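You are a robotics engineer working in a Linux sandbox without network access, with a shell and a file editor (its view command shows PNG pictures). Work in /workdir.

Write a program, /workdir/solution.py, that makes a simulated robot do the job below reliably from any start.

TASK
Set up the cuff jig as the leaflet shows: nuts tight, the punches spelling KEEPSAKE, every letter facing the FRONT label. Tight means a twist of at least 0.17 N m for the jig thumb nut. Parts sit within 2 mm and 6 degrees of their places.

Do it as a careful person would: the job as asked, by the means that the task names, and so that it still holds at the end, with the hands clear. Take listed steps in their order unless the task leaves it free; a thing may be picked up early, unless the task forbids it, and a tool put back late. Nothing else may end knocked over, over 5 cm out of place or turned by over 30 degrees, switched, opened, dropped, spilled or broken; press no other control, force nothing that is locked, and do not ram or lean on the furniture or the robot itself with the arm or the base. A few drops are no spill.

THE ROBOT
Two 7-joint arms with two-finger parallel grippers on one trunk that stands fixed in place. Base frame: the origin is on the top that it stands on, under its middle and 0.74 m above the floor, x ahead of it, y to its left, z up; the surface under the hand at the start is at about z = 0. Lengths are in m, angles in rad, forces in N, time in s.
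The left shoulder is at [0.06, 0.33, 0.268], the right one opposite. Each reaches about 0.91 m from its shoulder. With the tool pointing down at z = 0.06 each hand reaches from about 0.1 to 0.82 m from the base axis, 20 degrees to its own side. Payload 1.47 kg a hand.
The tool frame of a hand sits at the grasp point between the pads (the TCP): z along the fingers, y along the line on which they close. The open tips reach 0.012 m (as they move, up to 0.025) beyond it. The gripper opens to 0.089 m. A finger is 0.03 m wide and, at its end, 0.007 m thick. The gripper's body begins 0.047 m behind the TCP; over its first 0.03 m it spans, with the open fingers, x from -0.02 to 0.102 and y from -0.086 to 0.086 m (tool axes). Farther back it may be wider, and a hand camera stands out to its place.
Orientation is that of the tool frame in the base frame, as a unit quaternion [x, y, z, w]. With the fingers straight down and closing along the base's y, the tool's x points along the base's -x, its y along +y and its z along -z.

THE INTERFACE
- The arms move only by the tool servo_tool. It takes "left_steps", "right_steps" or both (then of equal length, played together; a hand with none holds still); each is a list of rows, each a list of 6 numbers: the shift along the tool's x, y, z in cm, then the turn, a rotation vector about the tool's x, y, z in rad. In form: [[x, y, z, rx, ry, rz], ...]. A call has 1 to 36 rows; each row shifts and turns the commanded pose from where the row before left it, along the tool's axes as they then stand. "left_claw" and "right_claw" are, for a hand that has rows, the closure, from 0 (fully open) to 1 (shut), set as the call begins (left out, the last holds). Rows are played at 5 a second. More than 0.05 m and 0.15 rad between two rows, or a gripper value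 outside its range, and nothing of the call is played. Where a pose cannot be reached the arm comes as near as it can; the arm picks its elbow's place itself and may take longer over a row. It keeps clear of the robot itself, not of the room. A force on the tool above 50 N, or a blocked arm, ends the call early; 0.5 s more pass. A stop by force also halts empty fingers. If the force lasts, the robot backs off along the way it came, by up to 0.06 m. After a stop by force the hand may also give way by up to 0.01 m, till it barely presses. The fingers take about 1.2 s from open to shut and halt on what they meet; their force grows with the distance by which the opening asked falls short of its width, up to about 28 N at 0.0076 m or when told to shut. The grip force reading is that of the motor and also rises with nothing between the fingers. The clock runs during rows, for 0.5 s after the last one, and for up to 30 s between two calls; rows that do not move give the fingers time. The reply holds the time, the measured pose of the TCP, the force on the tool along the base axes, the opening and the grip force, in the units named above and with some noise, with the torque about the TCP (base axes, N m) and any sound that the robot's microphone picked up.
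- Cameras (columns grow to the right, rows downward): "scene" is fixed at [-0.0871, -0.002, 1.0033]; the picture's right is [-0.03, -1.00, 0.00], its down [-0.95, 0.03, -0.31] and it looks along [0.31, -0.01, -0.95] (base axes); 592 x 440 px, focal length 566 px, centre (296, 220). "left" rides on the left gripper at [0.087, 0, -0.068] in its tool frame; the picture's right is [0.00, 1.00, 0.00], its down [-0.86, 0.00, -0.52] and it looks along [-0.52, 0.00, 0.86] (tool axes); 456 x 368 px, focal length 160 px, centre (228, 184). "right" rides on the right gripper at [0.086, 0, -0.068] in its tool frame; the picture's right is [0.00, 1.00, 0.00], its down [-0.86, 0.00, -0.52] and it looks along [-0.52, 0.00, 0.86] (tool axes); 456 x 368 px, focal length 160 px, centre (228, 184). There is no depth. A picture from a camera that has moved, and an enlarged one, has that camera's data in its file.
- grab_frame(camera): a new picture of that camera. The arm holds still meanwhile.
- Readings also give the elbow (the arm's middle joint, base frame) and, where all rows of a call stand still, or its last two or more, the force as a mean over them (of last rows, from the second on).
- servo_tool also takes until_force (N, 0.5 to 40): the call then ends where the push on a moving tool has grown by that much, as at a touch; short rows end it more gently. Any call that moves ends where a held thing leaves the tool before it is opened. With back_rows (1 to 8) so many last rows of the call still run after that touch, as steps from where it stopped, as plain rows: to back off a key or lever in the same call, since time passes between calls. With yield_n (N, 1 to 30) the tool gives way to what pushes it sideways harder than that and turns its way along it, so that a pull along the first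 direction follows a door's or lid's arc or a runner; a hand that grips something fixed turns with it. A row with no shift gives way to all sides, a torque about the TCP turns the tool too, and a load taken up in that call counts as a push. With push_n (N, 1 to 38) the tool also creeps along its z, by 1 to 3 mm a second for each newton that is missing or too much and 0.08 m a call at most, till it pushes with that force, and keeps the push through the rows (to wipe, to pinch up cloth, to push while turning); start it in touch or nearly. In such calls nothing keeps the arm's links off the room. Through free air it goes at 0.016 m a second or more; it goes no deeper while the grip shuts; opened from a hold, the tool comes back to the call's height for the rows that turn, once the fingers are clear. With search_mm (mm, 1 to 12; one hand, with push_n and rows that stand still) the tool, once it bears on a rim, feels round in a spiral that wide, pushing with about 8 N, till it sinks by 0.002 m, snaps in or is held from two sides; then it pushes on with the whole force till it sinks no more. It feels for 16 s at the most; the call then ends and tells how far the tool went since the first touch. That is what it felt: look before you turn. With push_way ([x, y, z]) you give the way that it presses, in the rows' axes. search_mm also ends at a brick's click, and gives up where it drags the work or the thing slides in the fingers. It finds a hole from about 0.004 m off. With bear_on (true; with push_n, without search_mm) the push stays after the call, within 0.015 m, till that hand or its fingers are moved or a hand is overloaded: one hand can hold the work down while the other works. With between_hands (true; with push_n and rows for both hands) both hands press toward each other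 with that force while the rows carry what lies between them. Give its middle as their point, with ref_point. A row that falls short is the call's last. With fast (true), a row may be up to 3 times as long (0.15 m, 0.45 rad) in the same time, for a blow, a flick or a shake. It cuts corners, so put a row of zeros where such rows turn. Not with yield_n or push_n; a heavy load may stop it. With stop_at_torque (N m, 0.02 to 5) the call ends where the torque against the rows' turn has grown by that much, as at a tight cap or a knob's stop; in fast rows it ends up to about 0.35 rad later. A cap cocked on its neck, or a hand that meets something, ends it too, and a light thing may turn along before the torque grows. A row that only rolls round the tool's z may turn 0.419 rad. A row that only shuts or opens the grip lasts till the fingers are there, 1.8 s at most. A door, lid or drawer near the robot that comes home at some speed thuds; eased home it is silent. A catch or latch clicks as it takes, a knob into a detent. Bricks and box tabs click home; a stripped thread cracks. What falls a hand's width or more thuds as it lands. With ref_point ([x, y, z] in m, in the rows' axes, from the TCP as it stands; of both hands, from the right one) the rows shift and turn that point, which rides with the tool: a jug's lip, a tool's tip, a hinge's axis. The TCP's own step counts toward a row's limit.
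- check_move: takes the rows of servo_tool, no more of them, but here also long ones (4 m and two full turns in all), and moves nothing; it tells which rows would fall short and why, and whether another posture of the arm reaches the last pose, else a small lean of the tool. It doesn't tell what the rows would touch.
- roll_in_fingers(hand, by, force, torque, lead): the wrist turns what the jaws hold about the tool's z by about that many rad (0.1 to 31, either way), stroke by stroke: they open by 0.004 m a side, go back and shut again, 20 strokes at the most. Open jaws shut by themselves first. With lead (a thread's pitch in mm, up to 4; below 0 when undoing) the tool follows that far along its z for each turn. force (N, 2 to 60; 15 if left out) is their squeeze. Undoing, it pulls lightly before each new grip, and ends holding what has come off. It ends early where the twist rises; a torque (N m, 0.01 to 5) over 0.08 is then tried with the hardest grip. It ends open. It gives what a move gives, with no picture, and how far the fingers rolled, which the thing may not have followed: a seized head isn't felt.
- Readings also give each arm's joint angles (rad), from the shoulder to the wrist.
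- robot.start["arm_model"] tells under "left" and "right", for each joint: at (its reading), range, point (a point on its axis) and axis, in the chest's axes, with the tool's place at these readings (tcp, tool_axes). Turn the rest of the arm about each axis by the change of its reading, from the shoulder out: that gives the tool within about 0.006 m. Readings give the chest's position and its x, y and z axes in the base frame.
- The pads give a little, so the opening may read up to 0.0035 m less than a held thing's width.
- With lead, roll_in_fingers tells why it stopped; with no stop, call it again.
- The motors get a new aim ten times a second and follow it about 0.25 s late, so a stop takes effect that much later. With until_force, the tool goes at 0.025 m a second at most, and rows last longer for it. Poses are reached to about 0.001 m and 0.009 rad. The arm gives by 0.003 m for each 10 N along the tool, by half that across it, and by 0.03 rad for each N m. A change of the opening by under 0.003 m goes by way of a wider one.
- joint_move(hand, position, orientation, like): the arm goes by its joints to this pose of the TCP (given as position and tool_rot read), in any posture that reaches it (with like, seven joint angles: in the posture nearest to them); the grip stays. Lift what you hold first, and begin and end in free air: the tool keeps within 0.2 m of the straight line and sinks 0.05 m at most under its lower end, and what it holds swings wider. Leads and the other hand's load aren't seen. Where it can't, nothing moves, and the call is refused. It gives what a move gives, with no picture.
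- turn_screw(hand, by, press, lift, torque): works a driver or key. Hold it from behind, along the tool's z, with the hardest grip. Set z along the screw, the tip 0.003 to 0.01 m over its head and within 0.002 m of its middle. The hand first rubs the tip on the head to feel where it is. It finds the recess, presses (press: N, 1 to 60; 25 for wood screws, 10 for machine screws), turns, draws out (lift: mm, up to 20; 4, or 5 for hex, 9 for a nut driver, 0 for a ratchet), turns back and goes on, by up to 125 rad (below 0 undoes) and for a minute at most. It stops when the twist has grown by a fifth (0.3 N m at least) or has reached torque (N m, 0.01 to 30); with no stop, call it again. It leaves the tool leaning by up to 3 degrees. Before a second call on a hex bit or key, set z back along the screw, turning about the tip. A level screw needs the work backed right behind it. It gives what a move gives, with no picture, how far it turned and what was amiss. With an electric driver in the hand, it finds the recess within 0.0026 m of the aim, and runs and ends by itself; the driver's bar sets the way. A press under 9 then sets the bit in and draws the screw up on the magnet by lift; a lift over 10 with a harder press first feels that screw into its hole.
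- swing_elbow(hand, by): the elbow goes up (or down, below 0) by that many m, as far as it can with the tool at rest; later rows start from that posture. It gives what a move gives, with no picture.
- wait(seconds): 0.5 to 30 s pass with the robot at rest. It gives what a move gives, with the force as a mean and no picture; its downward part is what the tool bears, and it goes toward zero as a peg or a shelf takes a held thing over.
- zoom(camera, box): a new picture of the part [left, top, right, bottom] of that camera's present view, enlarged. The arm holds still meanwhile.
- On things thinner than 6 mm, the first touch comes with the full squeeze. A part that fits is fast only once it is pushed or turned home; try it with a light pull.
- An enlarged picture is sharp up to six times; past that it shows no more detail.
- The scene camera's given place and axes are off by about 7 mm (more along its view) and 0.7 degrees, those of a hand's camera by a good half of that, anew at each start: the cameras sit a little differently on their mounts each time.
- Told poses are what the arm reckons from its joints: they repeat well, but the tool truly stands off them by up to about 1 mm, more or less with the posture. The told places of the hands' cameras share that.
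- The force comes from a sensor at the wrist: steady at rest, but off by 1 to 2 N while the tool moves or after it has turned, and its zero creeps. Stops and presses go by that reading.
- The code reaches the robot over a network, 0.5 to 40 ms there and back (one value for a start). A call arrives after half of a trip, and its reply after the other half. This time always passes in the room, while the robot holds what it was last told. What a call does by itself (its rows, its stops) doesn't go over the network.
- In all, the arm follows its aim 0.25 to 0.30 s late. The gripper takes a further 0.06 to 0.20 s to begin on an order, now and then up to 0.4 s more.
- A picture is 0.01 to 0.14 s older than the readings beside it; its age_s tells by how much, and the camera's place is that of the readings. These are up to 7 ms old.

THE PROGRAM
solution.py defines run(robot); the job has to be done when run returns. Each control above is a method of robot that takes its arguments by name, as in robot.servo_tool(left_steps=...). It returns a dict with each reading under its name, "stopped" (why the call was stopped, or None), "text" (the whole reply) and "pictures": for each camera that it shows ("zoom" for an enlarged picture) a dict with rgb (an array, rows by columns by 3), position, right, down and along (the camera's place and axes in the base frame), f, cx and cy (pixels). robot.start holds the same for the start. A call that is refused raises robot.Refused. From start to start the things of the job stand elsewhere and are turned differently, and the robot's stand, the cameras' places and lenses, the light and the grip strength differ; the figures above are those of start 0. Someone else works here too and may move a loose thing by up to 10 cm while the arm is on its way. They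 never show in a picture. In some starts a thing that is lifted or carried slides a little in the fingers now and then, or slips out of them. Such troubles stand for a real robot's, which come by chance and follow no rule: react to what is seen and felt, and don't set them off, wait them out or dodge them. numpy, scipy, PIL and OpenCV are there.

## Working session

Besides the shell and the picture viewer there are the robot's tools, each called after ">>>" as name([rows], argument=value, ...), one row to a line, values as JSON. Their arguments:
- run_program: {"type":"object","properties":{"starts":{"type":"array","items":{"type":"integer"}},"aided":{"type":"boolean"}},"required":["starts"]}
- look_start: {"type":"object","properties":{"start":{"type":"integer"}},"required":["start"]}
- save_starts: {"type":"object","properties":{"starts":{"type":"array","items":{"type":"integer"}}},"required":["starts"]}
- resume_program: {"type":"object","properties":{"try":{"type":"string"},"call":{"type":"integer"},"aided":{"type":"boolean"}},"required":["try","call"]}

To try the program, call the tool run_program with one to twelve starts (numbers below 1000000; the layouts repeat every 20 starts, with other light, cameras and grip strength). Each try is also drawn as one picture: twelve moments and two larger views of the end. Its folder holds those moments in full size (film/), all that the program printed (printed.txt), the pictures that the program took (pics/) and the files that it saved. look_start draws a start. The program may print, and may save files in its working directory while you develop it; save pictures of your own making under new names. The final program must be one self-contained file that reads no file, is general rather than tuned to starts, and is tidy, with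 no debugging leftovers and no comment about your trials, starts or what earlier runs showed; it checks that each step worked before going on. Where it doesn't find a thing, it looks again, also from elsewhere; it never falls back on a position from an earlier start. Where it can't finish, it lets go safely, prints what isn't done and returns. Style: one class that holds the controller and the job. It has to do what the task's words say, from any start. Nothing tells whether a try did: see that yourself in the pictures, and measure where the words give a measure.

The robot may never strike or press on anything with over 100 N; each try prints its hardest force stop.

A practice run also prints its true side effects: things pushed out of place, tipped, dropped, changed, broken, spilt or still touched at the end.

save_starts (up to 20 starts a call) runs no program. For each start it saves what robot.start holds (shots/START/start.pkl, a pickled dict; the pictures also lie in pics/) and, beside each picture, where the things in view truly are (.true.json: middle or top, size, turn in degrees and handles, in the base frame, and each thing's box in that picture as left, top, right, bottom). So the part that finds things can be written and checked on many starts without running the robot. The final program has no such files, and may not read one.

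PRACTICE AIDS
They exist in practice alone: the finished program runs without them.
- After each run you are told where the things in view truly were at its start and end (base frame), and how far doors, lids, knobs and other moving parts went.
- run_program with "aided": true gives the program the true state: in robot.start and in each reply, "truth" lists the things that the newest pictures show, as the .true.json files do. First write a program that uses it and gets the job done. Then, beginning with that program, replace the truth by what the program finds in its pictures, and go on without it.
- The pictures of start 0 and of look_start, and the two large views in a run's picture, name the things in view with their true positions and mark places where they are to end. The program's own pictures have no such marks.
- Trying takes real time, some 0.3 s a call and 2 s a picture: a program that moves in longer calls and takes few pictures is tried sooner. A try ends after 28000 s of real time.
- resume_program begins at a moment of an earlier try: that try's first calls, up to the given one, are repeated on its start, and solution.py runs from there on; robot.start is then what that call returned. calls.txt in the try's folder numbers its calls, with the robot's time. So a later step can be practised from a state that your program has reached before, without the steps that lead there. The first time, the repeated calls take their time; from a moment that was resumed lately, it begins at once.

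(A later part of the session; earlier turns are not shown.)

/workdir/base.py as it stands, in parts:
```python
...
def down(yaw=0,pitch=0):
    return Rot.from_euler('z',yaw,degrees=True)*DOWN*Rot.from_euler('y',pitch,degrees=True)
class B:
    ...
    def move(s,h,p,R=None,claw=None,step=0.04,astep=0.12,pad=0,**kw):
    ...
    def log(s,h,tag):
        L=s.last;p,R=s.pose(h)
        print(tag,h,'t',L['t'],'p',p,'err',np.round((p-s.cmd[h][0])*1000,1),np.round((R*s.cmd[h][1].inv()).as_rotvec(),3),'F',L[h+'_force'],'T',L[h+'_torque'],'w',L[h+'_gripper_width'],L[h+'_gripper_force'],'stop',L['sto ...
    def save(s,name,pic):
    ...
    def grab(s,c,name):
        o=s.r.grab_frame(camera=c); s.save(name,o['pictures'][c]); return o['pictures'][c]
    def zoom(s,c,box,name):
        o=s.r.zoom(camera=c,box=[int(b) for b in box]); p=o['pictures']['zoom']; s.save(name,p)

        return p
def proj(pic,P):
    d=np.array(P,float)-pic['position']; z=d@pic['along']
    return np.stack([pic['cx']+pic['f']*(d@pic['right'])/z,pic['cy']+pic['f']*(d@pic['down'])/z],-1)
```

View /workdir/v/a.png

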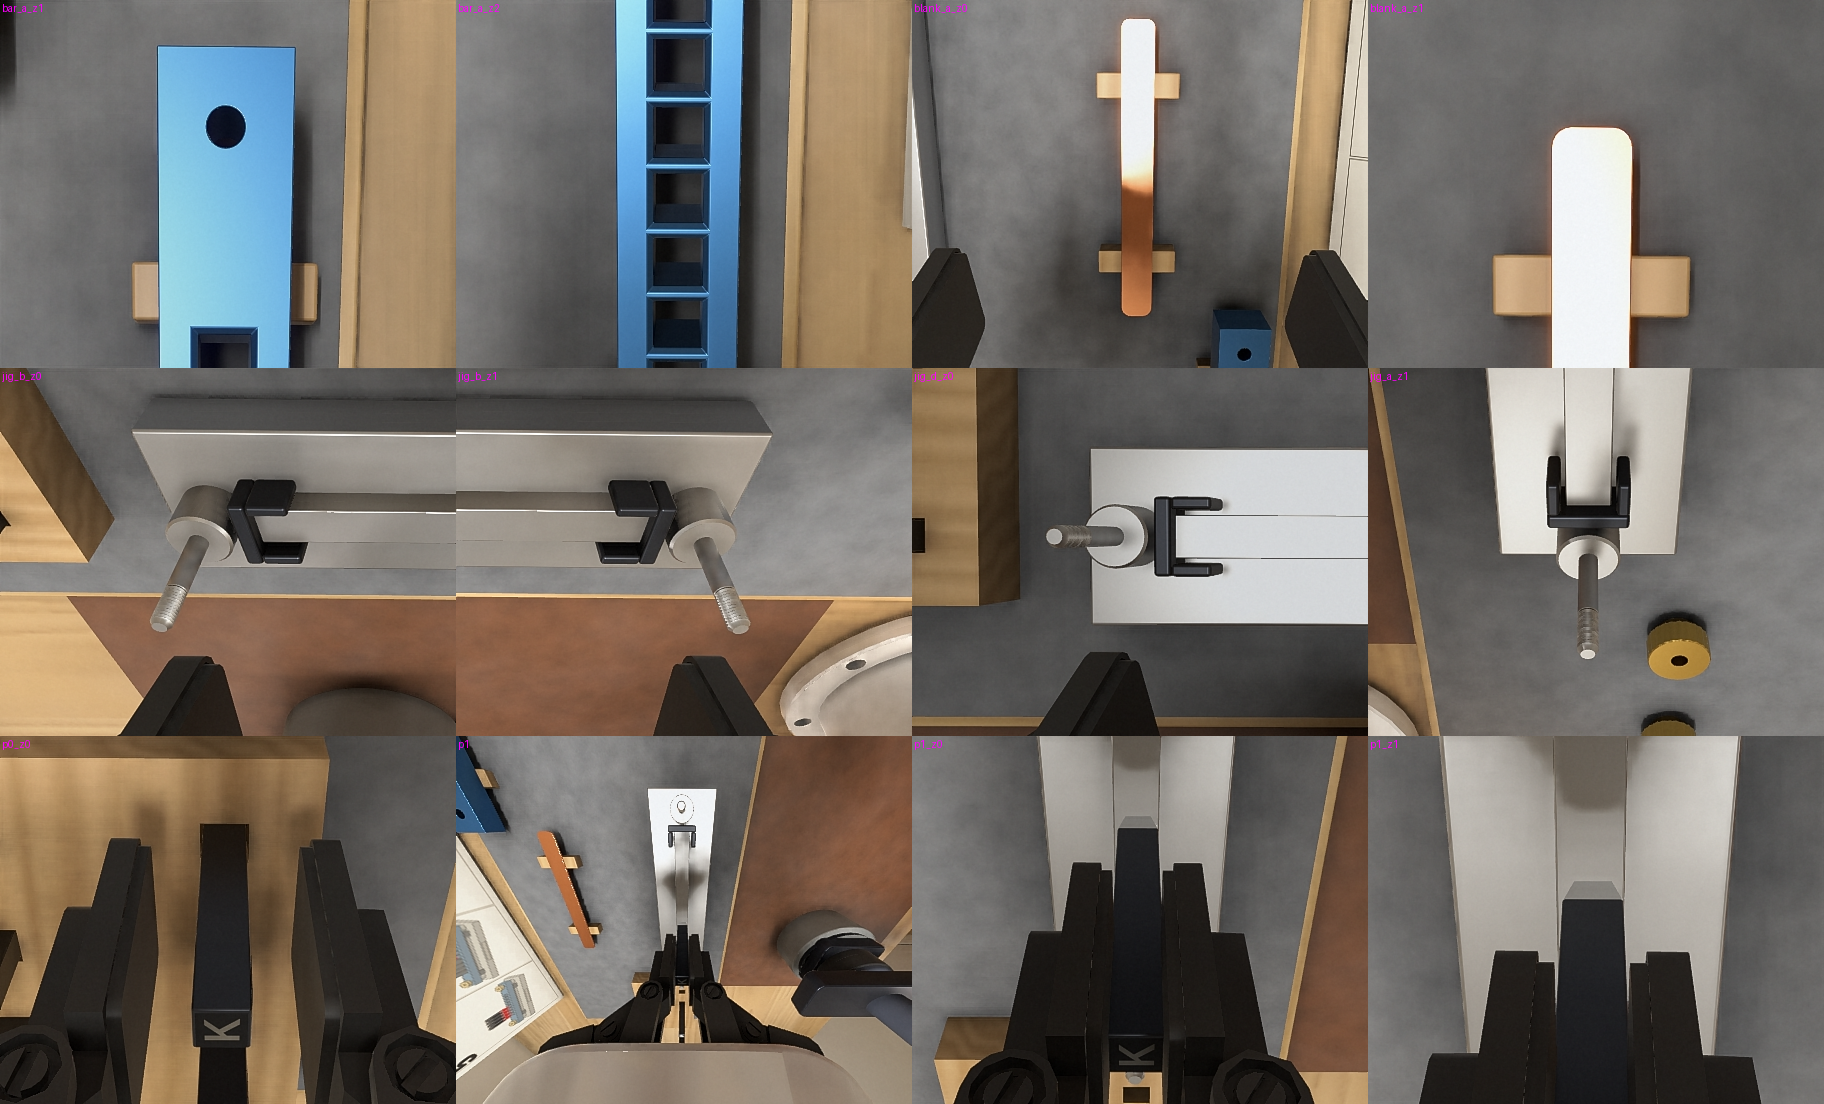

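```bash
cd /workdir && cat > geo.py <<'EOF'
import numpy as np, cv2, pickle, glob
from scipy.spatial.transform import Rotation as Rot
from scipy.optimize import least_squares
def frame(p=(0,0,0),rv=(0,0,0)):
    T=np.eye(4);T[:3,:3]=Rot.from_rotvec(rv).as_matrix();T[:3,3]=p;return T
def tf(T,P): return np.asarray(P,float)@T[:3,:3].T+T[:3,3]
inv=np.linalg.inv
def load(f):
    d=pickle.load(open(f,'rb'));s=d['state']
    T=np.eye(4);T[:3,:3]=Rot.from_matrix(np.c_[d['right'],d['down'],d['along']]).as_matrix();T[:3,3]=np.array(d['position'])*1000
    d['T']=T;d['name']=f
    d['tool']=frame(np.array(s['right_position'])*1000,Rot.from_quat(s['right_tool_rot']).as_rotvec());d['w']=s['right_gripper_width']*1000
    d['img']=cv2.GaussianBlur(d['rgb'].astype(np.float32),(0,0),0.8)
    return d
def project(d,T,P,k=(0,0,0,0)):
    q=tf(inv(T),P);u=q[:,:2]/q[:,2:]
    u=u*(1+k[0]+k[1]*(u**2).sum(1,keepdims=True))
    return u*d['f']+[d['cx']-0.5+k[2],d['cy']-0.5+k[3]]
def line(a,b,n=8,m=0.12):
    a=np.array(a,float);b=np.array(b,float);t=np.linspace(m,1-m,n)[:,None]
    return np.c_[a+t*(b-a),np.tile((b-a)/np.linalg.norm(b-a),(n,1))]
def rect(x0,x1,y0,y1,z,nx=8,ny=8):
    return [line([x0,y0,z],[x1,y0,z],nx),line([x0,y1,z],[x1,y1,z],nx),line([x0,y0,z],[x0,y1,z],ny),line([x1,y0,z],[x1,y1,z],ny)]
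def circ(x,y,z,r,n=20):
    a=np.arange(n)*2*np.pi/n
    return np.c_[x+r*np.cos(a),y+r*np.sin(a),a*0+z,-np.sin(a),np.cos(a),a*0]
def sil(x,y,r,z0,z1,eye,n=8):
    v=eye[:2]-[x,y];L=np.linalg.norm(v);a=np.arctan2(v[1],v[0]);b=np.arccos(min(r/L,1))
    return [line([x+r*np.cos(a+s*b),y+r*np.sin(a+s*b),z0],[x+r*np.cos(a+s*b),y+r*np.sin(a+s*b),z1],n) for s in(-1,1)]
def hidden(P,eye,boxes=(),cyls=(),eps=0.15):
    D=eye-P;D=np.where(abs(D)<1e-9,1e-9,D);out=np.zeros(len(P),bool)
    for b in boxes:
        b=np.sort(np.array(b,float).reshape(3,2),1);a=(b[:,0]+eps-P)/D;c=(b[:,1]-eps-P)/D
        out|=np.maximum(np.minimum(a,c).max(1),0)<np.minimum(np.maximum(a,c).min(1),1)
    for x,y,r,z0,z1 in cyls:
        q=P[:,:2]-[x,y];A=(D[:,:2]**2).sum(1);B=(q*D[:,:2]).sum(1);dd=B*B-A*((q*q).sum(1)-(r-eps)**2);s=np.sqrt(np.maximum(dd,0))
        a=(z0+eps-P[:,2])/D[:,2];c=(z1-eps-P[:,2])/D[:,2]
        out|=(dd>0)&(np.maximum(np.maximum((-B-s)/A,np.minimum(a,c)),0)<np.minimum((-B+s)/A,np.maximum(a,c)))
    return out
def tipz(w): return 12+np.sqrt(55**2-(35.465-(88.8-w)/2)**2)-42.04
def handboxes(w):
    t=tipz(w);o=[(-45,42,-70,70,-60,-44)]
    for s in(-1,1):o+=[(-17,17,s*(w/2-.5),s*(w/2+9),t-60,t+2),(-10,10,s*w/2,s*(w/2+17),t-60,t-12),(-15,15,s*w/2,s*70,-50,t-42)]
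    return o
def find(d,uv,nn,rad,sig):
    off=np.arange(-rad-1,rad+2.)
    tt=np.c_[-nn[:,1],nn[:,0]]
    prof=0
    for a in(-2,-1,0,1,2):
        g=(uv[:,None]+nn[:,None]*off[None,:,None]+tt[:,None]*a).astype(np.float32)
        prof=prof+cv2.remap(d['img'],g[...,0],g[...,1],cv2.INTER_LINEAR,borderMode=cv2.BORDER_REPLICATE)/5
    G=np.linalg.norm(prof[:,2:]-prof[:,:-2],axis=2);o=off[1:-1]
    pk=np.zeros_like(G,bool);pk[:,1:-1]=(G[:,1:-1]>=G[:,:-2])&(G[:,1:-1]>G[:,2:])
    S=pk*np.sqrt(G)*np.exp(-o**2/2/sig**2);j=S.argmax(1).clip(1,len(o)-2);i=np.arange(len(j))
    a,b,c=G[i,j-1],G[i,j],G[i,j+1]
    return o[j]+np.clip(.5*(a-c)/np.minimum(a-2*b+c,-1e-6),-1,1),b*(S.max(1)>0)
def solve(shots,model,par,free,sigs=(6,4,2,1,.6,.4,.4),prior=None,draw=None,hand=True):
    """model(par,eye_fn,d)->(T_part, edges, boxes, cyls)"""
    par=dict(par)
    def cam(p,d):
        r=d.get('run','')
        return d['T']@frame([p.get(r+k,0) for k in('tx','ty','tz')],np.array([p.get(r+k,0) for k in('rx','ry','rz')])/200)
    def ev(p,d):
        C=cam(p,d);Tp,E,bx,cy=model(p,C[:3,3],d);k=[p.get(n,0) for n in('df','k1','du','dv')]
        W=tf(Tp,E[:,:3]);return C,Tp,E,bx,cy,W,project(d,C,W,k),k
    x0=np.array([par.get(k,0.) for k in free],float)
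    for it,sg in enumerate(sigs):
        M=[]
        for d in shots:
            C,Tp,E,bx,cy,W,uv,k=ev(par,d)
            t=project(d,C,tf(Tp,E[:,:3]+E[:,3:]*.1),k)-uv;t/=np.linalg.norm(t,axis=1,keepdims=True)+1e-12;nn=np.c_[-t[:,1],t[:,0]]
            ok=~hidden(E[:,:3],tf(inv(Tp),C[:3,3]),bx,cy)&(uv>4).all(1)&(uv<[d['rgb'].shape[1]-5,d['rgb'].shape[0]-5]).all(1)
            if hand: ok&=~hidden(tf(inv(d['tool']),W),tf(inv(d['tool']),C[:3,3]),handboxes(d['w']))
            sc=d['f']/np.median(tf(inv(C),W[ok] if ok.any() else W)[:,2])
            s=max(sg*sc,1.5);o,g=find(d,uv,nn,int(2.5*s)+1,s);ok&=g>8
            M.append((ok,uv+nn*o[:,None],nn,sc))
        def res(x):
            p=dict(par,**dict(zip(free,x)))
            return np.concatenate([((ev(p,d)[6]-m)*nn).sum(1)[ok]/sc for d,(ok,m,nn,sc) in zip(shots,M)])
        pw=np.array([(prior or{}).get(k,.02) if (it>1 or k[-2:] in('tx','ty','tz','rx','ry','rz','ox','oy','oz')) else 30 for k in free])
        x=np.array([par.get(k,0.) for k in free],float);r0=res(x);J=np.stack([(res(x+np.eye(len(x))[i]*1e-4)-r0)/1e-4 for i in range(len(x))],1);dx=x*0
        for _ in range(15):
            w=1/(1+((r0+J@dx)/(sg*.3))**2);dx=-np.linalg.solve(J.T@(J*w[:,None])+np.diag(pw**2),J.T@(w*r0)+pw**2*(x-x0))
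        par.update(zip(free,x+dx))
    r=r0+J@dx;print('n',len(r),'med',np.median(abs(r)).round(3),{k:round(float(par[k]),3 if k in('df','k1') else 2) for k in free})
    if draw:
        ims=[]
        for d,(ok,m,nn,sc) in zip(shots,M):
            im=d['rgb'].copy();uv=ev(par,d)[6];e=abs(((uv-m)*nn).sum(1))/sc
            for u,q in zip(uv[ok],e[ok]): cv2.circle(im,(int(u[0]*16),int(u[1]*16)),12,(0,255,0) if q<.25 else (255,0,0),-1,cv2.LINE_AA,4)
            ims.append(im)
        ims=ims[:12]
        while len(ims)%4:ims.append(ims[0]*0)
        cv2.imwrite(draw,np.vstack([np.hstack(ims[i:i+4]) for i in range(0,len(ims),4)])[...,::-1])
    return par
EOF
cat > m_jig.py <<'EOF'
from geo import *
def jig(p,eye,d):
    r=d['run'];v=d['view']
    T=frame(np.array([p[r+'ox'],p[r+'oy'],8+p.get(r+'oz',0)])+[p.get(v+k,0) for k in 'xyz'],[0,0,-np.pi/2+p.get(r+'oa',0)/100]);e=tf(inv(T),eye)
    E=rect(-p['L'],p['L'],-p['W'],p['W'],p['H'],30,10)+rect(-p['bi'],p['bi'],-p['aw'],p['aw'],p['ah'],20,2)[:2]
    bx=[(-p['L'],p['L'],-p['W'],p['W'],0,p['H']),(-p['bi'],p['bi'],-p['aw'],p['aw'],0,p['ah'])];cy=[]
    for s in(-1,1):
        x=s*p['S']
        E+=[circ(x,0,p['sh'],p['sr']),circ(x,0,p['th'],p['tr'],12)]+sil(x,0,p['r'],p['sh'],p['th'],e)+sil(x,0,p['sr'],p['H'],p['sh'],e,4)
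        cy+=[(x,0,p['sr'],0,p['sh']),(x,0,p['r'],0,p['th']-1)]
        bx+=[(s*p['bi'],s*p['bo'],-p['wo'],p['wo'],0,p['bh'])]
        E+=[line([s*p[k],-8,z],[s*p[k],8,z],4) for k,z in(('bo',p['bh']),('bi',p['ah']))]
        for q in(-1,1):
            bx+=[(s*p['be'],s*p['bi'],q*p['wi'],q*p['wo'],0,p['bh'])]
            for z in(p['H'],p['bh']): E+=rect(s*p['be'],s*p['bi'],q*p['wi'],q*p['wo'],z,4,2)[:3]
    return T,np.vstack(E),bx,cy
sh=[]
for r,g in(('b','runs/004_start1'),('a','runs/003_start3')):
    for f in sorted(glob.glob(g+'/jig_*_z*.pkl')):
        d=load(f);d['run']=r;d['view']='v'+r+f[-8];sh.append(d)
        if f.endswith('z0.pkl'):
            X=inv(d['tool'])@d['T'];print(X[:3,3].round(2),Rot.from_matrix(X[:3,:3]).as_rotvec().round(4))
par=dict(aox=200,aoy=-120,box=200,boy=-70,L=108,W=30,H=16,bi=76,bo=81,be=62,wi=9,wo=13,bh=30,aw=7,ah=24,S=92,sh=34,sr=10,th=67,tr=2.3,r=3)
cal=[r+k for r in'ab' for k in('tx','ty','tz','rx','ry','rz')]
par=solve(sh,jig,par,cal+list(par)+['aoa','boa'],sigs=(5,3,2,1.5,1,1,.6,.4,.4))
vs=sorted({d['view']+k for d in sh for k in'xyz'})
par=solve(sh,jig,par,list(par)+['df','k1','du','dv']+vs,sigs=(1,1,.6,.4,.4),draw='v/a.png',prior={k:1 for k in vs})
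EOF
python3 m_jig.py
```

```text
[ 86.4   -0.34 -67.4 ] [-0.4269 -0.4262  1.5298]
[ 8.653e+01  8.000e-02 -6.750e+01] [-0.4266 -0.424   1.529 ]
[ 86.81   0.49 -67.22] [-0.4252 -0.4261  1.5298]
[ 86.15   0.24 -67.36] [-0.4281 -0.4256  1.5276]
[ 86.76   0.43 -67.59] [-0.4242 -0.4249  1.5292]
[ 86.7   -0.3  -67.15] [-0.4246 -0.4277  1.5275]
[ 86.25  -0.49 -67.53] [-0.4274 -0.4265  1.5284]
n 1906 med 0.105 {'atx': -0.31, 'aty': 0.15, 'atz': -7.87, 'arx': 0.43, 'ary': -0.75, 'arz': -0.95, 'btx': 0.67, 'bty': 3.94, 'btz': -9.04, 'brx': -0.65, 'bry': 0.99, 'brz': -1.01, 'aox': 200.23, 'aoy': -119.36, 'box': 199.97, 'boy': -70.45, 'L': 112.46, 'W': 30.66, 'H': 16.07, 'bi': 79.41, 'bo': 84.71, 'be': 66.77, 'wi': 9.16, 'wo': 13.08, 'bh': 30.72, 'aw': 6.82, 'ah': 25.73, 'S': 96.33, 'sh': 32.69, 'sr': 10.54, 'th': 68.12, 'tr': 2.08, 'r': 3.1, 'aoa': 0.61, 'boa': -0.3}
n 1905 med 0.077 {'aox': 200.25, 'aoy': -119.38, 'box': 200.04, 'boy': -70.36, 'L': 112.24, 'W': 30.53, 'H': 15.97, 'bi': 79.19, 'bo': 84.56, 'be': 66.55, 'wi': 9.12, 'wo': 13.05, 'bh': 30.52, 'aw': 6.8, 'ah': 25.6, 'S': 96.12, 'sh': 32.48, 'sr': 10.51, 'th': 67.98, 'tr': 2.06, 'r': 3.11, 'atx': -0.83, 'aty': -0.1, 'atz': -7.73, 'arx': 0.04, 'ary': -0.22, 'arz': -2.51, 'btx': 0.32, 'bty': 3.86, 'btz': -8.87, 'brx': -0.86, 'bry': 1.4, 'brz': -1.75, 'aoa': 1.43, 'boa': 0.12, 'df': 0.004, 'k1': -0.007, 'du': 0.4, 'dv': 0.81, 'vaax': -0.03, 'vaay': -0.03, 'vaaz': -0.08, 'vabx': 0.05, 'vaby': -0.0, 'vabz': -0.05, 'vacx': -0.03, 'vacy': 0.03, 'vacz': 0.13, 'vbax': -0.13, 'vbay': 0.0, 'vbaz': 0.22, 'vbbx': 0.11, 'vbby': 0.08, 'vbbz': 0.14, 'vbcx': -0.03, 'vbcy': 0.1, 'vbcz': -0.31, 'vbdx': 0.06, 'vbdy': -0.19, 'vbdz': -0.05}
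```

View /workdir/v/a.png

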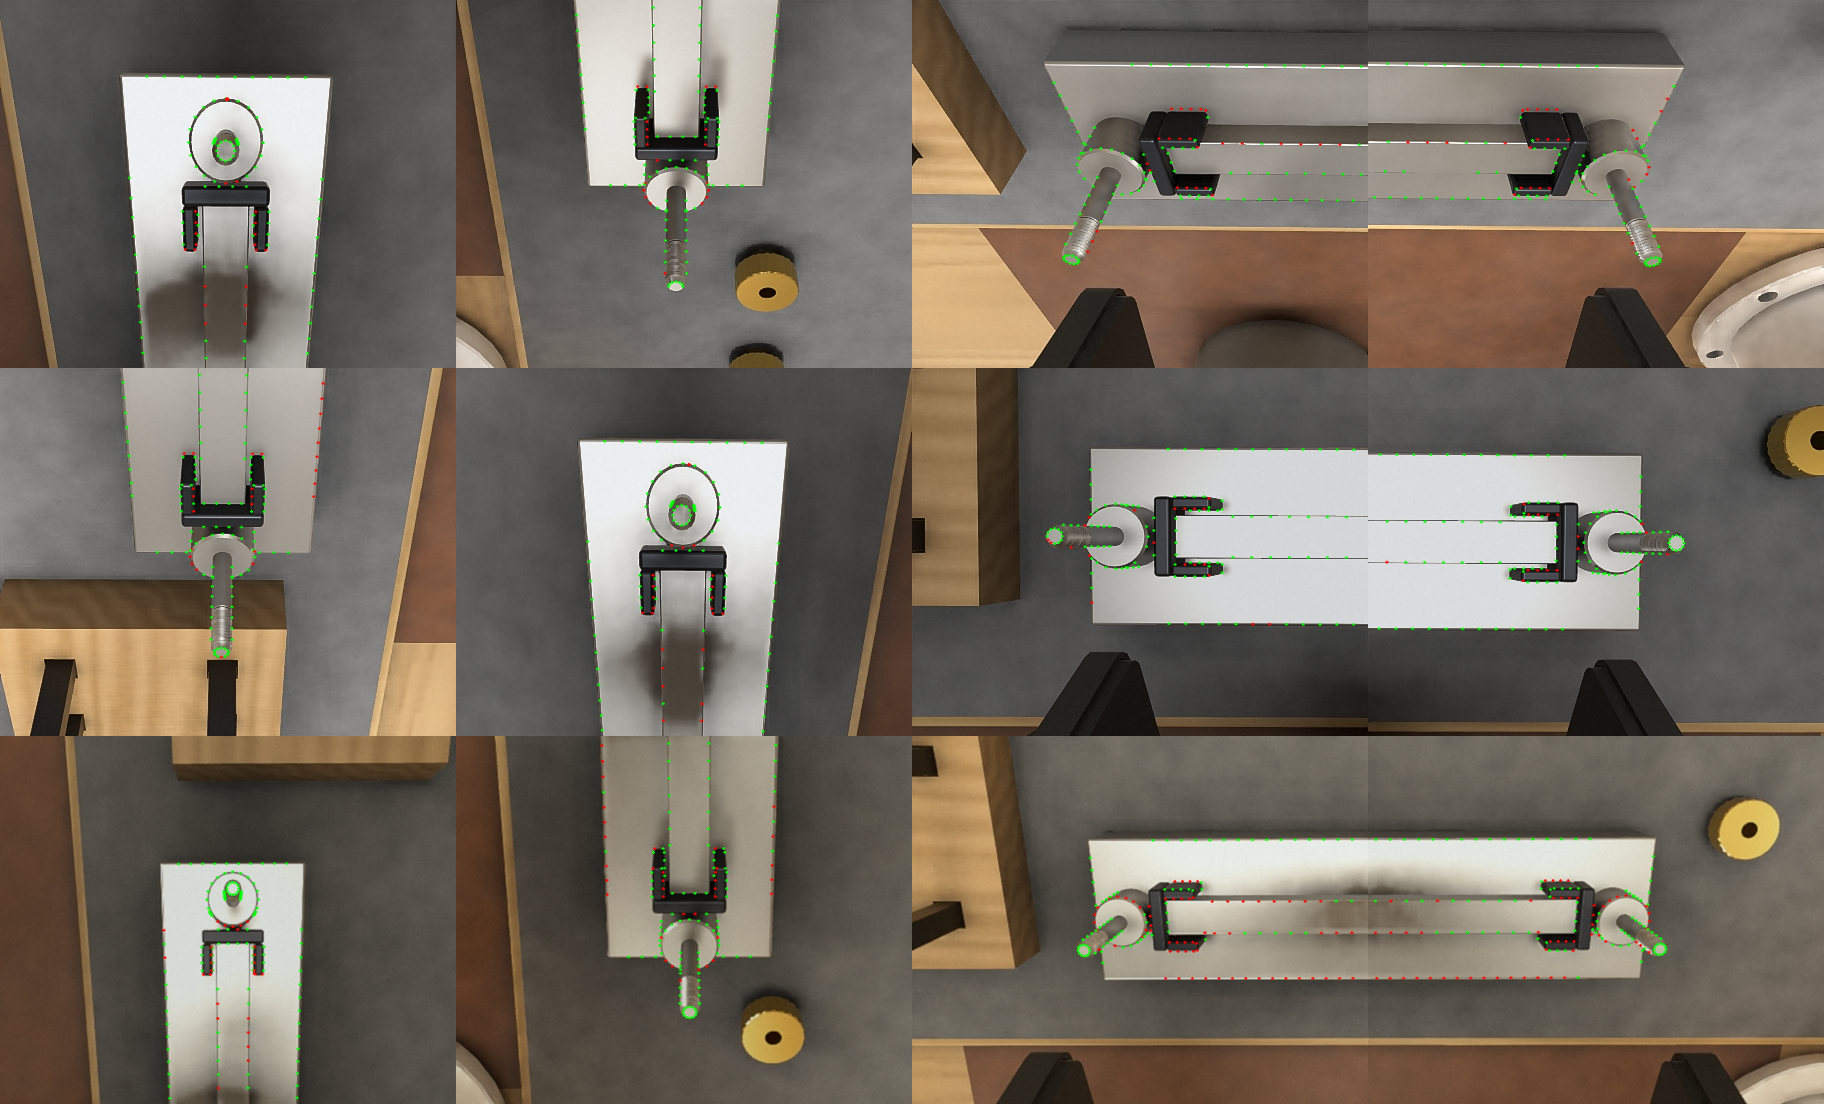

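```bash
cd /workdir && cat > m2.py <<'EOF'
from geo import *
X=[]
for i in range(20):
    s=pickle.load(open(f'shots/{i}/start.pkl','rb'))
    for h in('left','right'):
        d=s['pictures'][h];T=np.eye(4);T[:3,:3]=np.c_[d['right'],d['down'],d['along']];T[:3,3]=d['position']*1000
        t=frame(np.array(s[h+'_position'])*1000,Rot.from_quat(s[h+'_tool_rot']).as_rotvec());x=inv(t)@T
        X.append(np.r_[x[:3,3],x[:3,2],x[:3,0]])
X=np.array(X);np.set_printoptions(suppress=True,precision=4,linewidth=150)
print(X[0::2].mean(0),X[1::2].mean(0),X.std(0),sep='\n')
exec(open('m_jig.py').read().split('par=dict')[0].replace('print(X','(X'))
par=dict(aox=200,aoy=-120,box=200,boy=-70,W=29.6,H=16,bi=76,bo=81,be=64,wi=8.7,wo=12.6,bh=30,aw=6.6,ah=25.5,S=92,sh=32,sr=10,tr=2,r=3)
cal=[r+k for r in'ab' for k in('tx','ty','tz','rx','ry','rz','oa','oz')]
free=cal+list(par)+['L'];free.remove('S');par.update(L=107.6,th=67)
par=solve(sh,jig,par,free,sigs=(5,3,2,1.5,1,1,.6,.4,.4),prior={'aoz':30,'boz':30,'aoa':30,'boa':30})
pickle.dump(par,open('par.pkl','wb'))
EOF
python3 m2.py
```

```text
[ 86.759   -0.1211 -67.5266  -0.5174   0.0002   0.8557   0.0003   1.      -0.0001]
[ 86.6267   0.0271 -67.3913  -0.5175   0.0001   0.8557  -0.       1.      -0.0001]
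[0.5225 0.5214 0.2978 0.0012 0.0011 0.0007 0.001  0.     0.0009]
n 1913 med 0.107 {'atx': 0.07, 'aty': 0.6, 'atz': 3.25, 'arx': 0.74, 'ary': -1.06, 'arz': 0.23, 'aoa': 0.0, 'aoz': 0.0, 'btx': 0.36, 'bty': 4.2, 'btz': -0.1, 'brx': -0.32, 'bry': 1.26, 'brz': -1.54, 'boa': -0.0, 'boz': -0.0, 'aox': 200.24, 'aoy': -119.34, 'box': 199.93, 'boy': -70.42, 'W': 29.31, 'H': 16.82, 'bi': 75.97, 'bo': 80.99, 'be': 63.88, 'wi': 8.76, 'wo': 12.51, 'bh': 30.87, 'aw': 6.53, 'ah': 26.08, 'sh': 32.86, 'sr': 10.07, 'tr': 1.97, 'r': 2.96, 'L': 107.54}
```

```bash
cd /workdir && cat > m3.py <<'EOF'
from geo import *
par0=pickle.load(open('par.pkl','rb'));cal={k:v for k,v in par0.items() if k[1:] in('tx','ty','tz','rx','ry','rz')}
def L(g,r):
    o=[load(f) for f in sorted(glob.glob(g))]
    for d in o:d['run']=r
    return o
def pose(p): return frame([p['ox'],p['oy'],p['oz']],[0,0,-np.pi/2+p.get('orz',0)/100])@frame(rv=[p.get('orx',0)/100,p.get('ory',0)/100,0])
def bar(p,eye,d):
    E=rect(-106,106,-p['W'],p['W'],0,40,10)+[circ(s*p['S'],0,0,p['r']) for s in(-1,1)]
    for i in range(8):
        x=(i-3.5)*p['pitch'];E+=rect(x-p['hx'],x+p['hx'],-p['hy'],p['hy'],0,4,4)
    return pose(p),np.vstack(E),[],[]
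f=['ox','oy','oz','orz','W','S','r','pitch','hx','hy']
solve(L('runs/003_start3/bar_a_z*.pkl','a'),bar,dict(cal,ox=438,oy=-333,oz=20,orz=1.7,W=13,S=92,r=3.7,pitch=14,hx=5.5,hy=5.5),f,sigs=(2,1,1,1,.6,.4,.4))
solve(L('runs/004_start1/bar_a_z*.pkl','b'),bar,dict(cal,ox=390,oy=-250,oz=36,W=13,S=92,r=3.7,pitch=14,hx=6.8,hy=6.8),f,sigs=(2,1,1,1,.6,.4,.4))
def nut(p,eye,d):
    T=pose(p);e=tf(inv(T),eye)
    return T,np.vstack([circ(0,0,0,p['R'],40),circ(0,0,0,p['r']),circ(0,0,-p['h'],p['R'],40)]+sil(0,0,p['R'],-p['h'],0,e)),[],[(0,0,p['R'],-p['h'],0)]
solve(L('runs/003_start3/nut_a_z*.pkl','a')+L('runs/003_start3/jig_[abc]_z1.pkl','a'),nut,dict(cal,ox=232,oy=-266,oz=22,R=12,r=3,h=10),['ox','oy','oz','R','r','h'],sigs=(2,1,1,1,.6,.4,.4),draw='v/n.png')
def rack(p,eye,d):
    E=rect(-p['L'],p['L'],-p['W'],p['W'],p['H'],20,20);bx=[]
    for i in range(4):
        for j in(-30,30):
            x=(i-1.5)*34;h=p['h'];E+=rect(x-h,x+h,j-h,j+h,p['top'],4,4);bx+=[(x-h,x+h,j-h,j+h,0,p['top'])]
    return pose(p),np.vstack(E),bx,[]
solve(L('runs/003_start3/rack_*_z0.pkl','a'),rack,dict(cal,ox=230,oy=96,oz=0,L=75,W=47,H=30,h=5,top=82),['ox','oy','L','W','H','h','top'],sigs=(3,3,3,2,1,1,1,.6,.4,.4))
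def fing(p,eye,d):
    w=d['w'];t=tipz(w)+p['dz'];E=[];bx=[]
    for s in(-1,1):
        a,b,c,e=s*(w/2+p['y0']),s*(w/2+p['y1']),s*(w/2+p['y2']),s*(w/2+p['y3'])
        E+=[line([p['x1'],b,t],[p['x1'],c,t],6,.2),line([p['x1'],c,t],[p['x1'],c,t-16],8),line([p['x2'],c,t-p['z2']],[p['x2'],e,t-p['z2']],6,.3),line([p['x2'],e,t-p['z2']],[p['x2'],e,t-p['z2']-20],8)]
        if w>20:E+=[line([p['x0'],a,t-p['z0']],[-p['x0'],a,t-p['z0']],8,.2),line([-p['x0'],a,t-p['z0']],[-p['x0'],a,t-30],8,.2)]
    return d['tool'],np.vstack(E),[],[]
sh=L('runs/004_start1/p[01]_z*.pkl','b')+L('runs/004_start1/jig_[bd]_z*.pkl','b')+L('runs/004_start1/b*_a_z0.pkl','b')+L('runs/003_start3/fing[01z].pkl','a')
p=dict(dz=0,y0=0,y1=1.5,y2=7,y3=15,x1=15,x0=14,x2=8,z2=15,z0=1)
solve(sh,fing,dict(cal,**p),[k for k in p if k not in('x2','x1')],sigs=(3,3,3,2,2,1,1,.6,.4,.4),draw='v/a.png',hand=False)
EOF
python3 m3.py
```

```text
n 398 med 0.059 {'ox': 438.51, 'oy': -332.4, 'oz': 19.43, 'orz': 1.82, 'W': 12.95, 'S': 92.16, 'r': 3.7, 'pitch': 14.0, 'hx': 5.37, 'hy': 5.34}
n 442 med 0.061 {'ox': 390.03, 'oy': -250.28, 'oz': 34.93, 'orz': -0.04, 'W': 12.91, 'S': 92.2, 'r': 3.67, 'pitch': 14.02, 'hx': 7.0, 'hy': 6.55}
n 372 med 0.122 {'ox': 232.27, 'oy': -265.7, 'oz': 20.93, 'R': 11.84, 'r': 3.09, 'h': 8.92}
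n 544 med 0.163 {'ox': 230.21, 'oy': 96.55, 'L': 74.34, 'W': 43.53, 'H': 28.81, 'h': 4.95, 'top': 81.76}
n 591 med 0.198 {'dz': -1.54, 'y0': 0.25, 'y1': 1.5, 'y2': 6.83, 'y3': 13.53, 'x0': 15.48, 'z2': 9.97, 'z0': -0.09}
```

View /workdir/v/a.png

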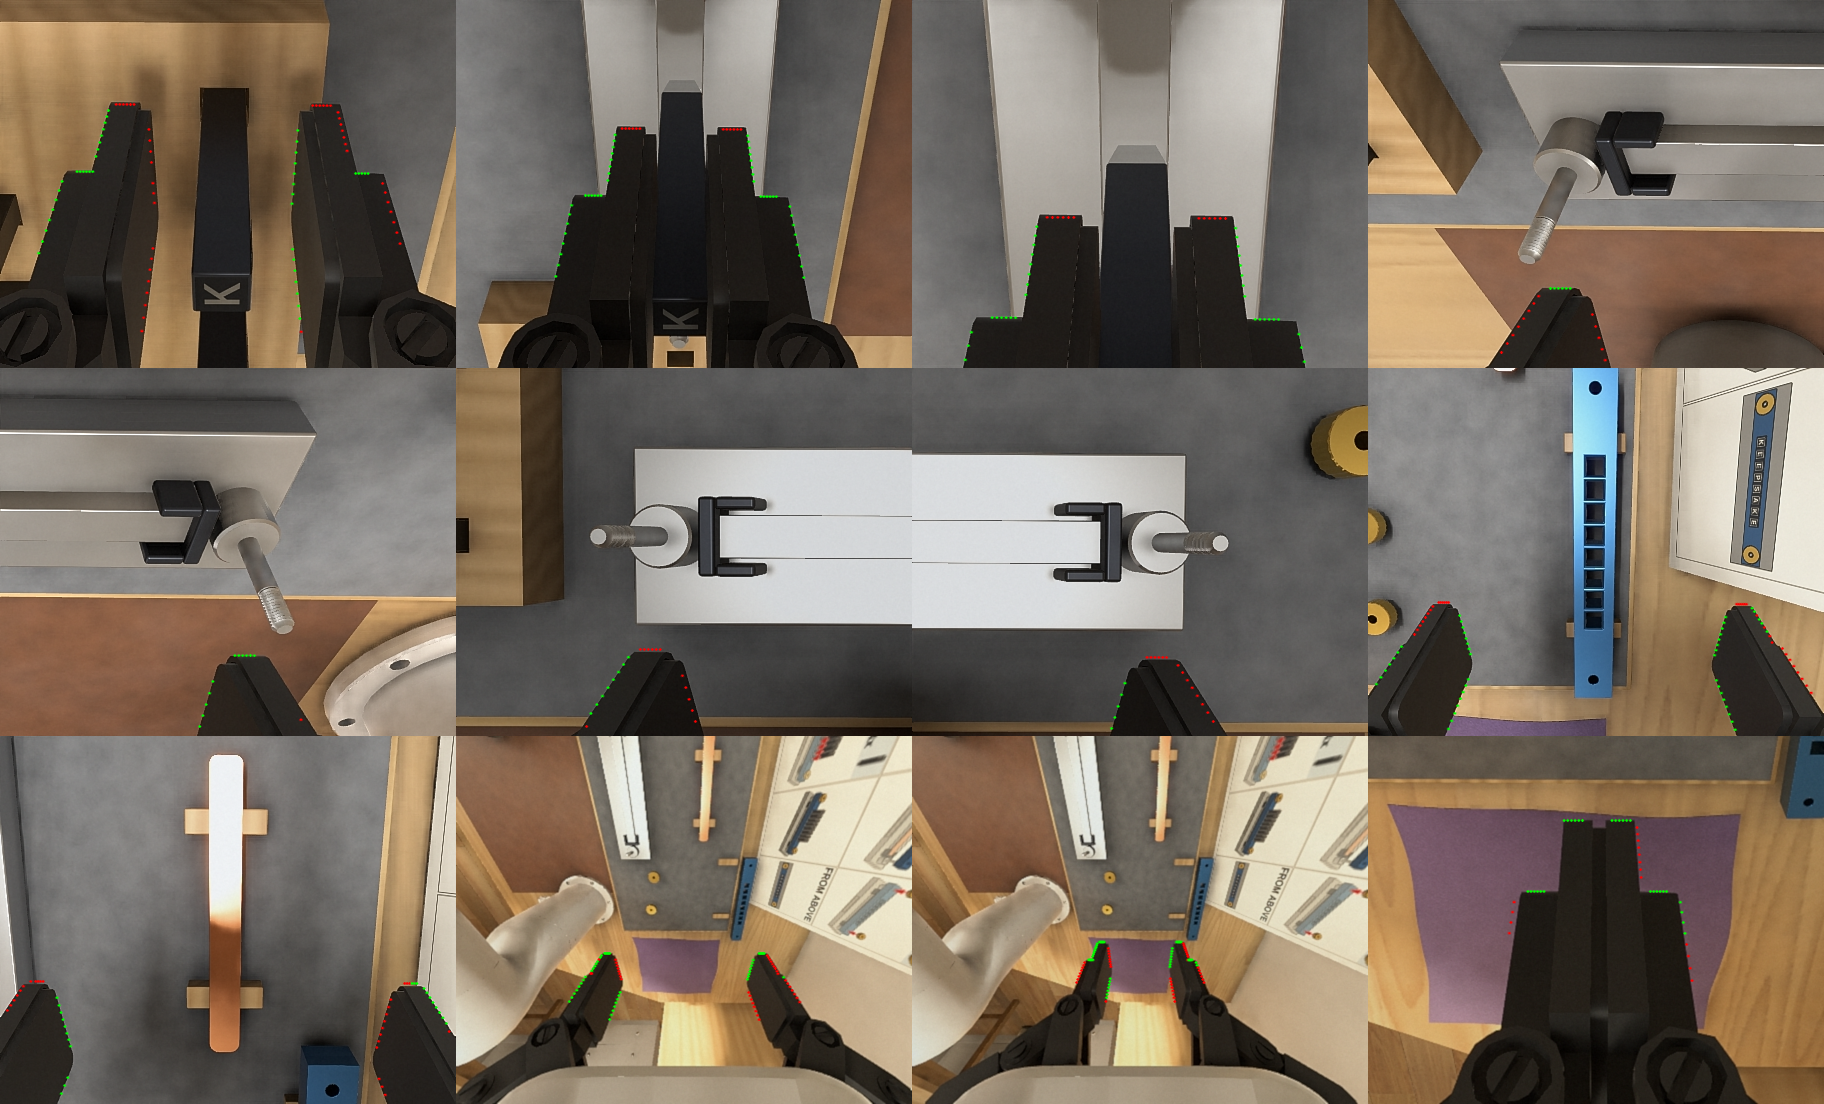

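```bash
cd /workdir && cat base.py > solution.py; cat >> solution.py <<'EOF'
def snap(b,name,zooms):
    pic=b.grab('right',name)
    for k,(P,z) in enumerate(zooms):
        c=proj(pic,P);w=228/z;h=184/z
        c=np.clip(c,[w,h],[456-w,368-h])
        b.zoom('right',[c[0]-w,c[1]-h,c[0]+w,c[1]+h],f'{name}_z{k}')
def fine(b,p,R,n=2):
    b.move('right',p,R,pad=1)
    for i in range(n):
        b.cmd['right']=b.pose('right'); b.move('right',p,R,pad=1)
def tr(b,name):
    o=b.r.grab_frame(camera='right'); print(o.keys(), [t for t in o.get('truth',[]) if name in t['name']])
def run(robot):
    b=B(robot);H='right'
    b.move('left',[0.46,0.22,0.5])
    R=down(-90,0)
    b.move(H,[0.3,-0.12,0.3],R,claw=0.65)
    fine(b,[.335,-.07,.07],R)
    fine(b,[.335,-.07,.040],R,1)
    b.move(H,[.335,-.07,.040],claw=1,pad=2)
    b.move(H,[.335,-.07,.11],step=.02)
    b.move(H,[.2,-.07,.11],step=.02)
    fine(b,[.2,-.07,.066],R)
    snap(b,'bl',[([.2,0.0,.04],4),([.2,-.12,.04],6)])
    b.move(H,[.2,-.07,.050],step=.002,until_force=4)
    b.move(H,b.pose(H)[0],claw=.7,pad=2)
    b.move(H,[.2,-.07,.13],claw=.5);tr(b,'blank')
    snap(b,'bl2',[([.2,0.0,.04],4),([.2,-.14,.04],6)])
    b.move(H,[.39,-.25,.13])
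    fine(b,[.39,-.25,.043],R)
    b.move(H,[.39,-.25,.043],claw=1,pad=2)
    b.move(H,[.39,-.25,.12],step=.02,pad=3)
    b.move(H,[.2,-.07,.12],step=.02)
    fine(b,[.2,-.07,.108],R)
    snap(b,'bar',[([.2,0.02,.1],2),([.2,-.03,.1],2)])
    b.move(H,[.2,-.07,.06],step=.003,until_force=8)
    b.move(H,b.pose(H)[0],claw=.5,pad=2)
    b.move(H,[.2,-.07,.13]);tr(b,'bar')
    snap(b,'bar2',[([.2,0.02,.06],3),([.2,-.1,.06],4)])
    for ny,sy in((-.24,.022),(-.305,-.162)):
        b.move(H,[.235,ny,.13],R,claw=.55)
        fine(b,[.235,ny,.037],R)
        b.move(H,[.235,ny,.037],claw=1,pad=2)
        b.move(H,[.235,ny,.125],step=.02)
        b.move(H,[.2,sy,.125],step=.02)
        fine(b,[.2,sy,.110],R)
        snap(b,f'nut{ny}',[([.2,sy,.08],6)])
        b.move(H,[.2,sy,.09],step=.002,until_force=4);tr(b,'nut')
        for k in range(6):
            b.last=robot.roll_in_fingers(hand=H,by=31,lead=1.0,torque=0.25);b.log(H,'roll');print(b.last['text'][:300],b.last['text'][-400:]);tr(b,'nut')
            if b.last['stopped']:break
        b.cmd[H]=b.pose(H)
        b.move(H,b.pose(H)[0],claw=.55,pad=1)
        b.move(H,[.2,sy,.13]);b.move(H,[.2,sy,.13],R)
        snap(b,f'nutb{ny}',[([.2,sy,.07],6)])
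    b.move(H,[.2,-.07,.16],down(-180),claw=.7);R=down(-270);b.move(H,[.2,-.07,.16],R)
    for i,(x,y) in enumerate([(.26,.163),(.2,.197),(.26,.095),(.2,.129),(.26,.197),(.2,.163),(.2,.095),(.26,.129)]):
        y-=.009;sy=-.07+.049-.014*i-.009
        b.move(H,[x,y,.15],claw=.72)
        fine(b,[x,y,.083],R,1)
        b.move(H,[x,y,.083],claw=1,pad=1)
        b.move(H,[x,y,.19],step=.02)
        b.move(H,[.2,sy,.19],step=.03)
        fine(b,[.2,sy,.138],R,1)
        if i in(0,3,7):snap(b,f'pu{i}',[([.2,sy,.07],6)])
        b.move(H,[.2,sy,.103],step=.004,until_force=5)
        b.move(H,b.pose(H)[0],claw=.72,pad=1)
        b.move(H,[.2,sy,.15])
    tr(b,'')
EOF
```

```text
(no output)
```

>>> run_program(starts=[1], aided=true)

```text
start 1: the program ran to its end; ended at 405 s after 186 calls; force stops 0; side effects: none; picture: runs/005_start1/film.png
truly, at the start (base frame, m): copper cuff blank middle [0.335, -0.07, 0.021], turned -90.0 degrees; blue guide bar middle [0.39, -0.25, 0.026], turned -90.0 degrees; cuff punch middle [0.26, 0.163, 0.047], turned -90.0 degrees; cuff punch middle [0.2, 0.197, 0.047], turned -90.0 degrees; cuff punch middle [0.26, 0.095, 0.047], turned -90.0 degrees; cuff punch middle [0.2, 0.129, 0.047], turned -90.0 degrees; cuff punch middle [0.26, 0.197, 0.047], turned -90.0 degrees; cuff punch middle [0.2, 0.163, 0.047], turned -90.0 degrees; cuff punch middle [0.2, 0.095, 0.047], turned -90.0 degrees; cuff punch middle [0.26, 0.129, 0.047], turned -90.0 degrees; jig thumb nut middle [0.235, -0.24, 0.015], turned -90.0 degrees; jig thumb nut middle [0.235, -0.305, 0.015], turned -90.0 degrees; cuff jig leaflet middle [0.539, -0.059, 0.133], turned -89.0 degrees; grey work board middle [0.275, -0.07, 0.015], turned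 -90.0 degrees; cuff jig middle [0.2, -0.07, 0.042], turned -90.0 degrees
truly, at the end (base frame, m): copper cuff blank middle [0.2, -0.07, 0.036], turned -90.0 degrees; blue guide bar middle [0.38, -0.247, 0.026], turned -87.0 degrees; cuff punch middle [0.201, -0.111, 0.042], turned -174.0 degrees; cuff punch middle [0.2, -0.009, 0.064], turned -90.0 degrees; cuff punch middle [0.2, -0.023, 0.064], turned -90.0 degrees; cuff punch middle [0.201, -0.037, 0.064], turned -90.0 degrees; cuff punch middle [0.201, -0.049, 0.065], turned -90.0 degrees; cuff punch middle [0.201, -0.091, 0.082], turned -90.0 degrees; cuff punch middle [0.201, -0.104, 0.082], turned -90.0 degrees; cuff punch middle [0.2, -0.118, 0.082], turned -90.0 degrees; jig thumb nut middle [0.199, 0.022, 0.069], turned -88.0 degrees; jig thumb nut middle [0.264, -0.165, 0.015], turned -12.0 degrees; cuff jig middle [0.2, -0.07, 0.042], turned -90.0 degrees; grey work board middle [0.275, -0.07, 0.015], turned -90.0 degrees; cuff jig leaflet middle [0.539, -0.059, 0.133], turned -89.0 degrees; purple cloth middle [0.277, -0.524, 0.0], its own corners [[0.149, -0.393, 0.001], [0.144, -0.642, 0.001], [0.397, -0.649, 0.001], [0.401, -0.4, 0.002]], 100% lying open
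opped', 'text', 'taken', 'truth', 'pictures']) [{'name': 'copper cuff blank', 'centre': [0.2, -0.07, 0.036], 'size': [0.15, 0.016, 0.002], 'yaw': -90.0, 'tilt': 0, 'foot_top_z': [0.035, 0.037]}, {'name': 'blue guide bar', 'centre': [0.38, -0.247, 0.026], 'size': [0.212, 0.026, 0.02], 'yaw': -87.0, 'tilt': 0, 'foot_top_z': [0.016, 0.036]}, {'name': 'cuff punch', 'centre': [0.201, -0.111, 0.042], 'size': [0.01, 0.01, 0.07], 'yaw': -174.0, 'tilt': 90, 'foot_top_z': [0.037, 0.047]}, {'name': 'cuff punch', 'centre': [0.2, -0.009, 0.064], 'size': [0.01, 0.01, 0.07], 'yaw': -90.0, 'tilt': 44, 'foot_top_z': [0.036, 0.093]}, {'name': 'cuff punch', 'centre': [0.2, -0.023, 0.064], 'size': [0.01, 0.01, 0.07], 'yaw': -90.0, 'tilt': 44, 'foot_top_z': [0.036, 0.093]}, {'name': 'cuff punch', 'centre': [0.201, -0.037, 0.064], 'size': [0.01, 0.01, 0.07], 'yaw': -90.0, 'tilt': 44, 'foot_top_z': [0.036, 0.093]}, {'name': 'cuff punch', 'centre': [0.201, -0.049, 0.065], 'size': [0.01, 0.01, 0.07], 'yaw': -90.0, 'tilt': 44, 'foot_top_z': [0.037, 0.094]}, {'name': 'cuff punch', 'centre': [0.201, -0.091, 0.082], 'size': [0.01, 0.01, 0.07], 'yaw': -90.0, 'tilt': 0, 'foot_top_z': [0.047, 0.117]}, {'name': 'cuff punch', 'centre': [0.201, -0.104, 0.082], 'size': [0.01, 0.01, 0.07], 'yaw': -90.0, 'tilt': 0, 'foot_top_z': [0.047, 0.117]}, {'name': 'cuff punch', 'centre': [0.2, -0.118, 0.082], 'size': [0.01, 0.01, 0.07], 'yaw': -90.0, 'tilt': 0, 'foot_top_z': [0.047, 0.117]}, {'name': 'jig thumb nut', 'centre': [0.199, 0.022, 0.069], 'size': [0.024, 0.023, 0.014], 'yaw': -88.0, 'tilt': 0, 'foot_top_z': [0.062, 0.076]}, {'name': 'jig thumb nut', 'centre': [0.264, -0.165, 0.015], 'size': [0.024, 0.023, 0.014], 'yaw': -12.0, 'tilt': 180, 'foot_top_z': [0.008, 0.022]}, {'name': 'cuff jig', 'centre': [0.2,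 -0.07, 0.042], 'size': [0.216, 0.06, 0.067], 'yaw': -90.0, 'tilt': 0, 'foot_top_z': [0.008, 0.075]}, {'name': 'grey work board', 'centre': [0.275, -0.07, 0.015], 'size': [0.6, 0.29, 0.03], 'yaw': -90.0, 'tilt': 0, 'foot_top_z': [0.0, 0.03]}, {'name': 'cuff jig leaflet', 'centre': [0.539, -0.059, 0.133], 'size': [0.42, 0.193, 0.265], 'yaw': -89.0, 'tilt': 0, 'foot_top_z': [0.0, 0.265]}, {'name': 'purple cloth', 'centre': [0.277, -0.524, 0.0], 'corners': [[0.149, -0.393, 0.001], [0.144, -0.642, 0.001], [0.397, -0.649, 0.001], [0.401, -0.4, 0.002]], 'top_z': 0.002, 'own_corners': [[0.149, -0.393, 0.001], [0.144, -0.642, 0.001], [0.397, -0.649, 0.001], [0.401, -0.4, 0.002]], 'lies_open': 1.0}]
```

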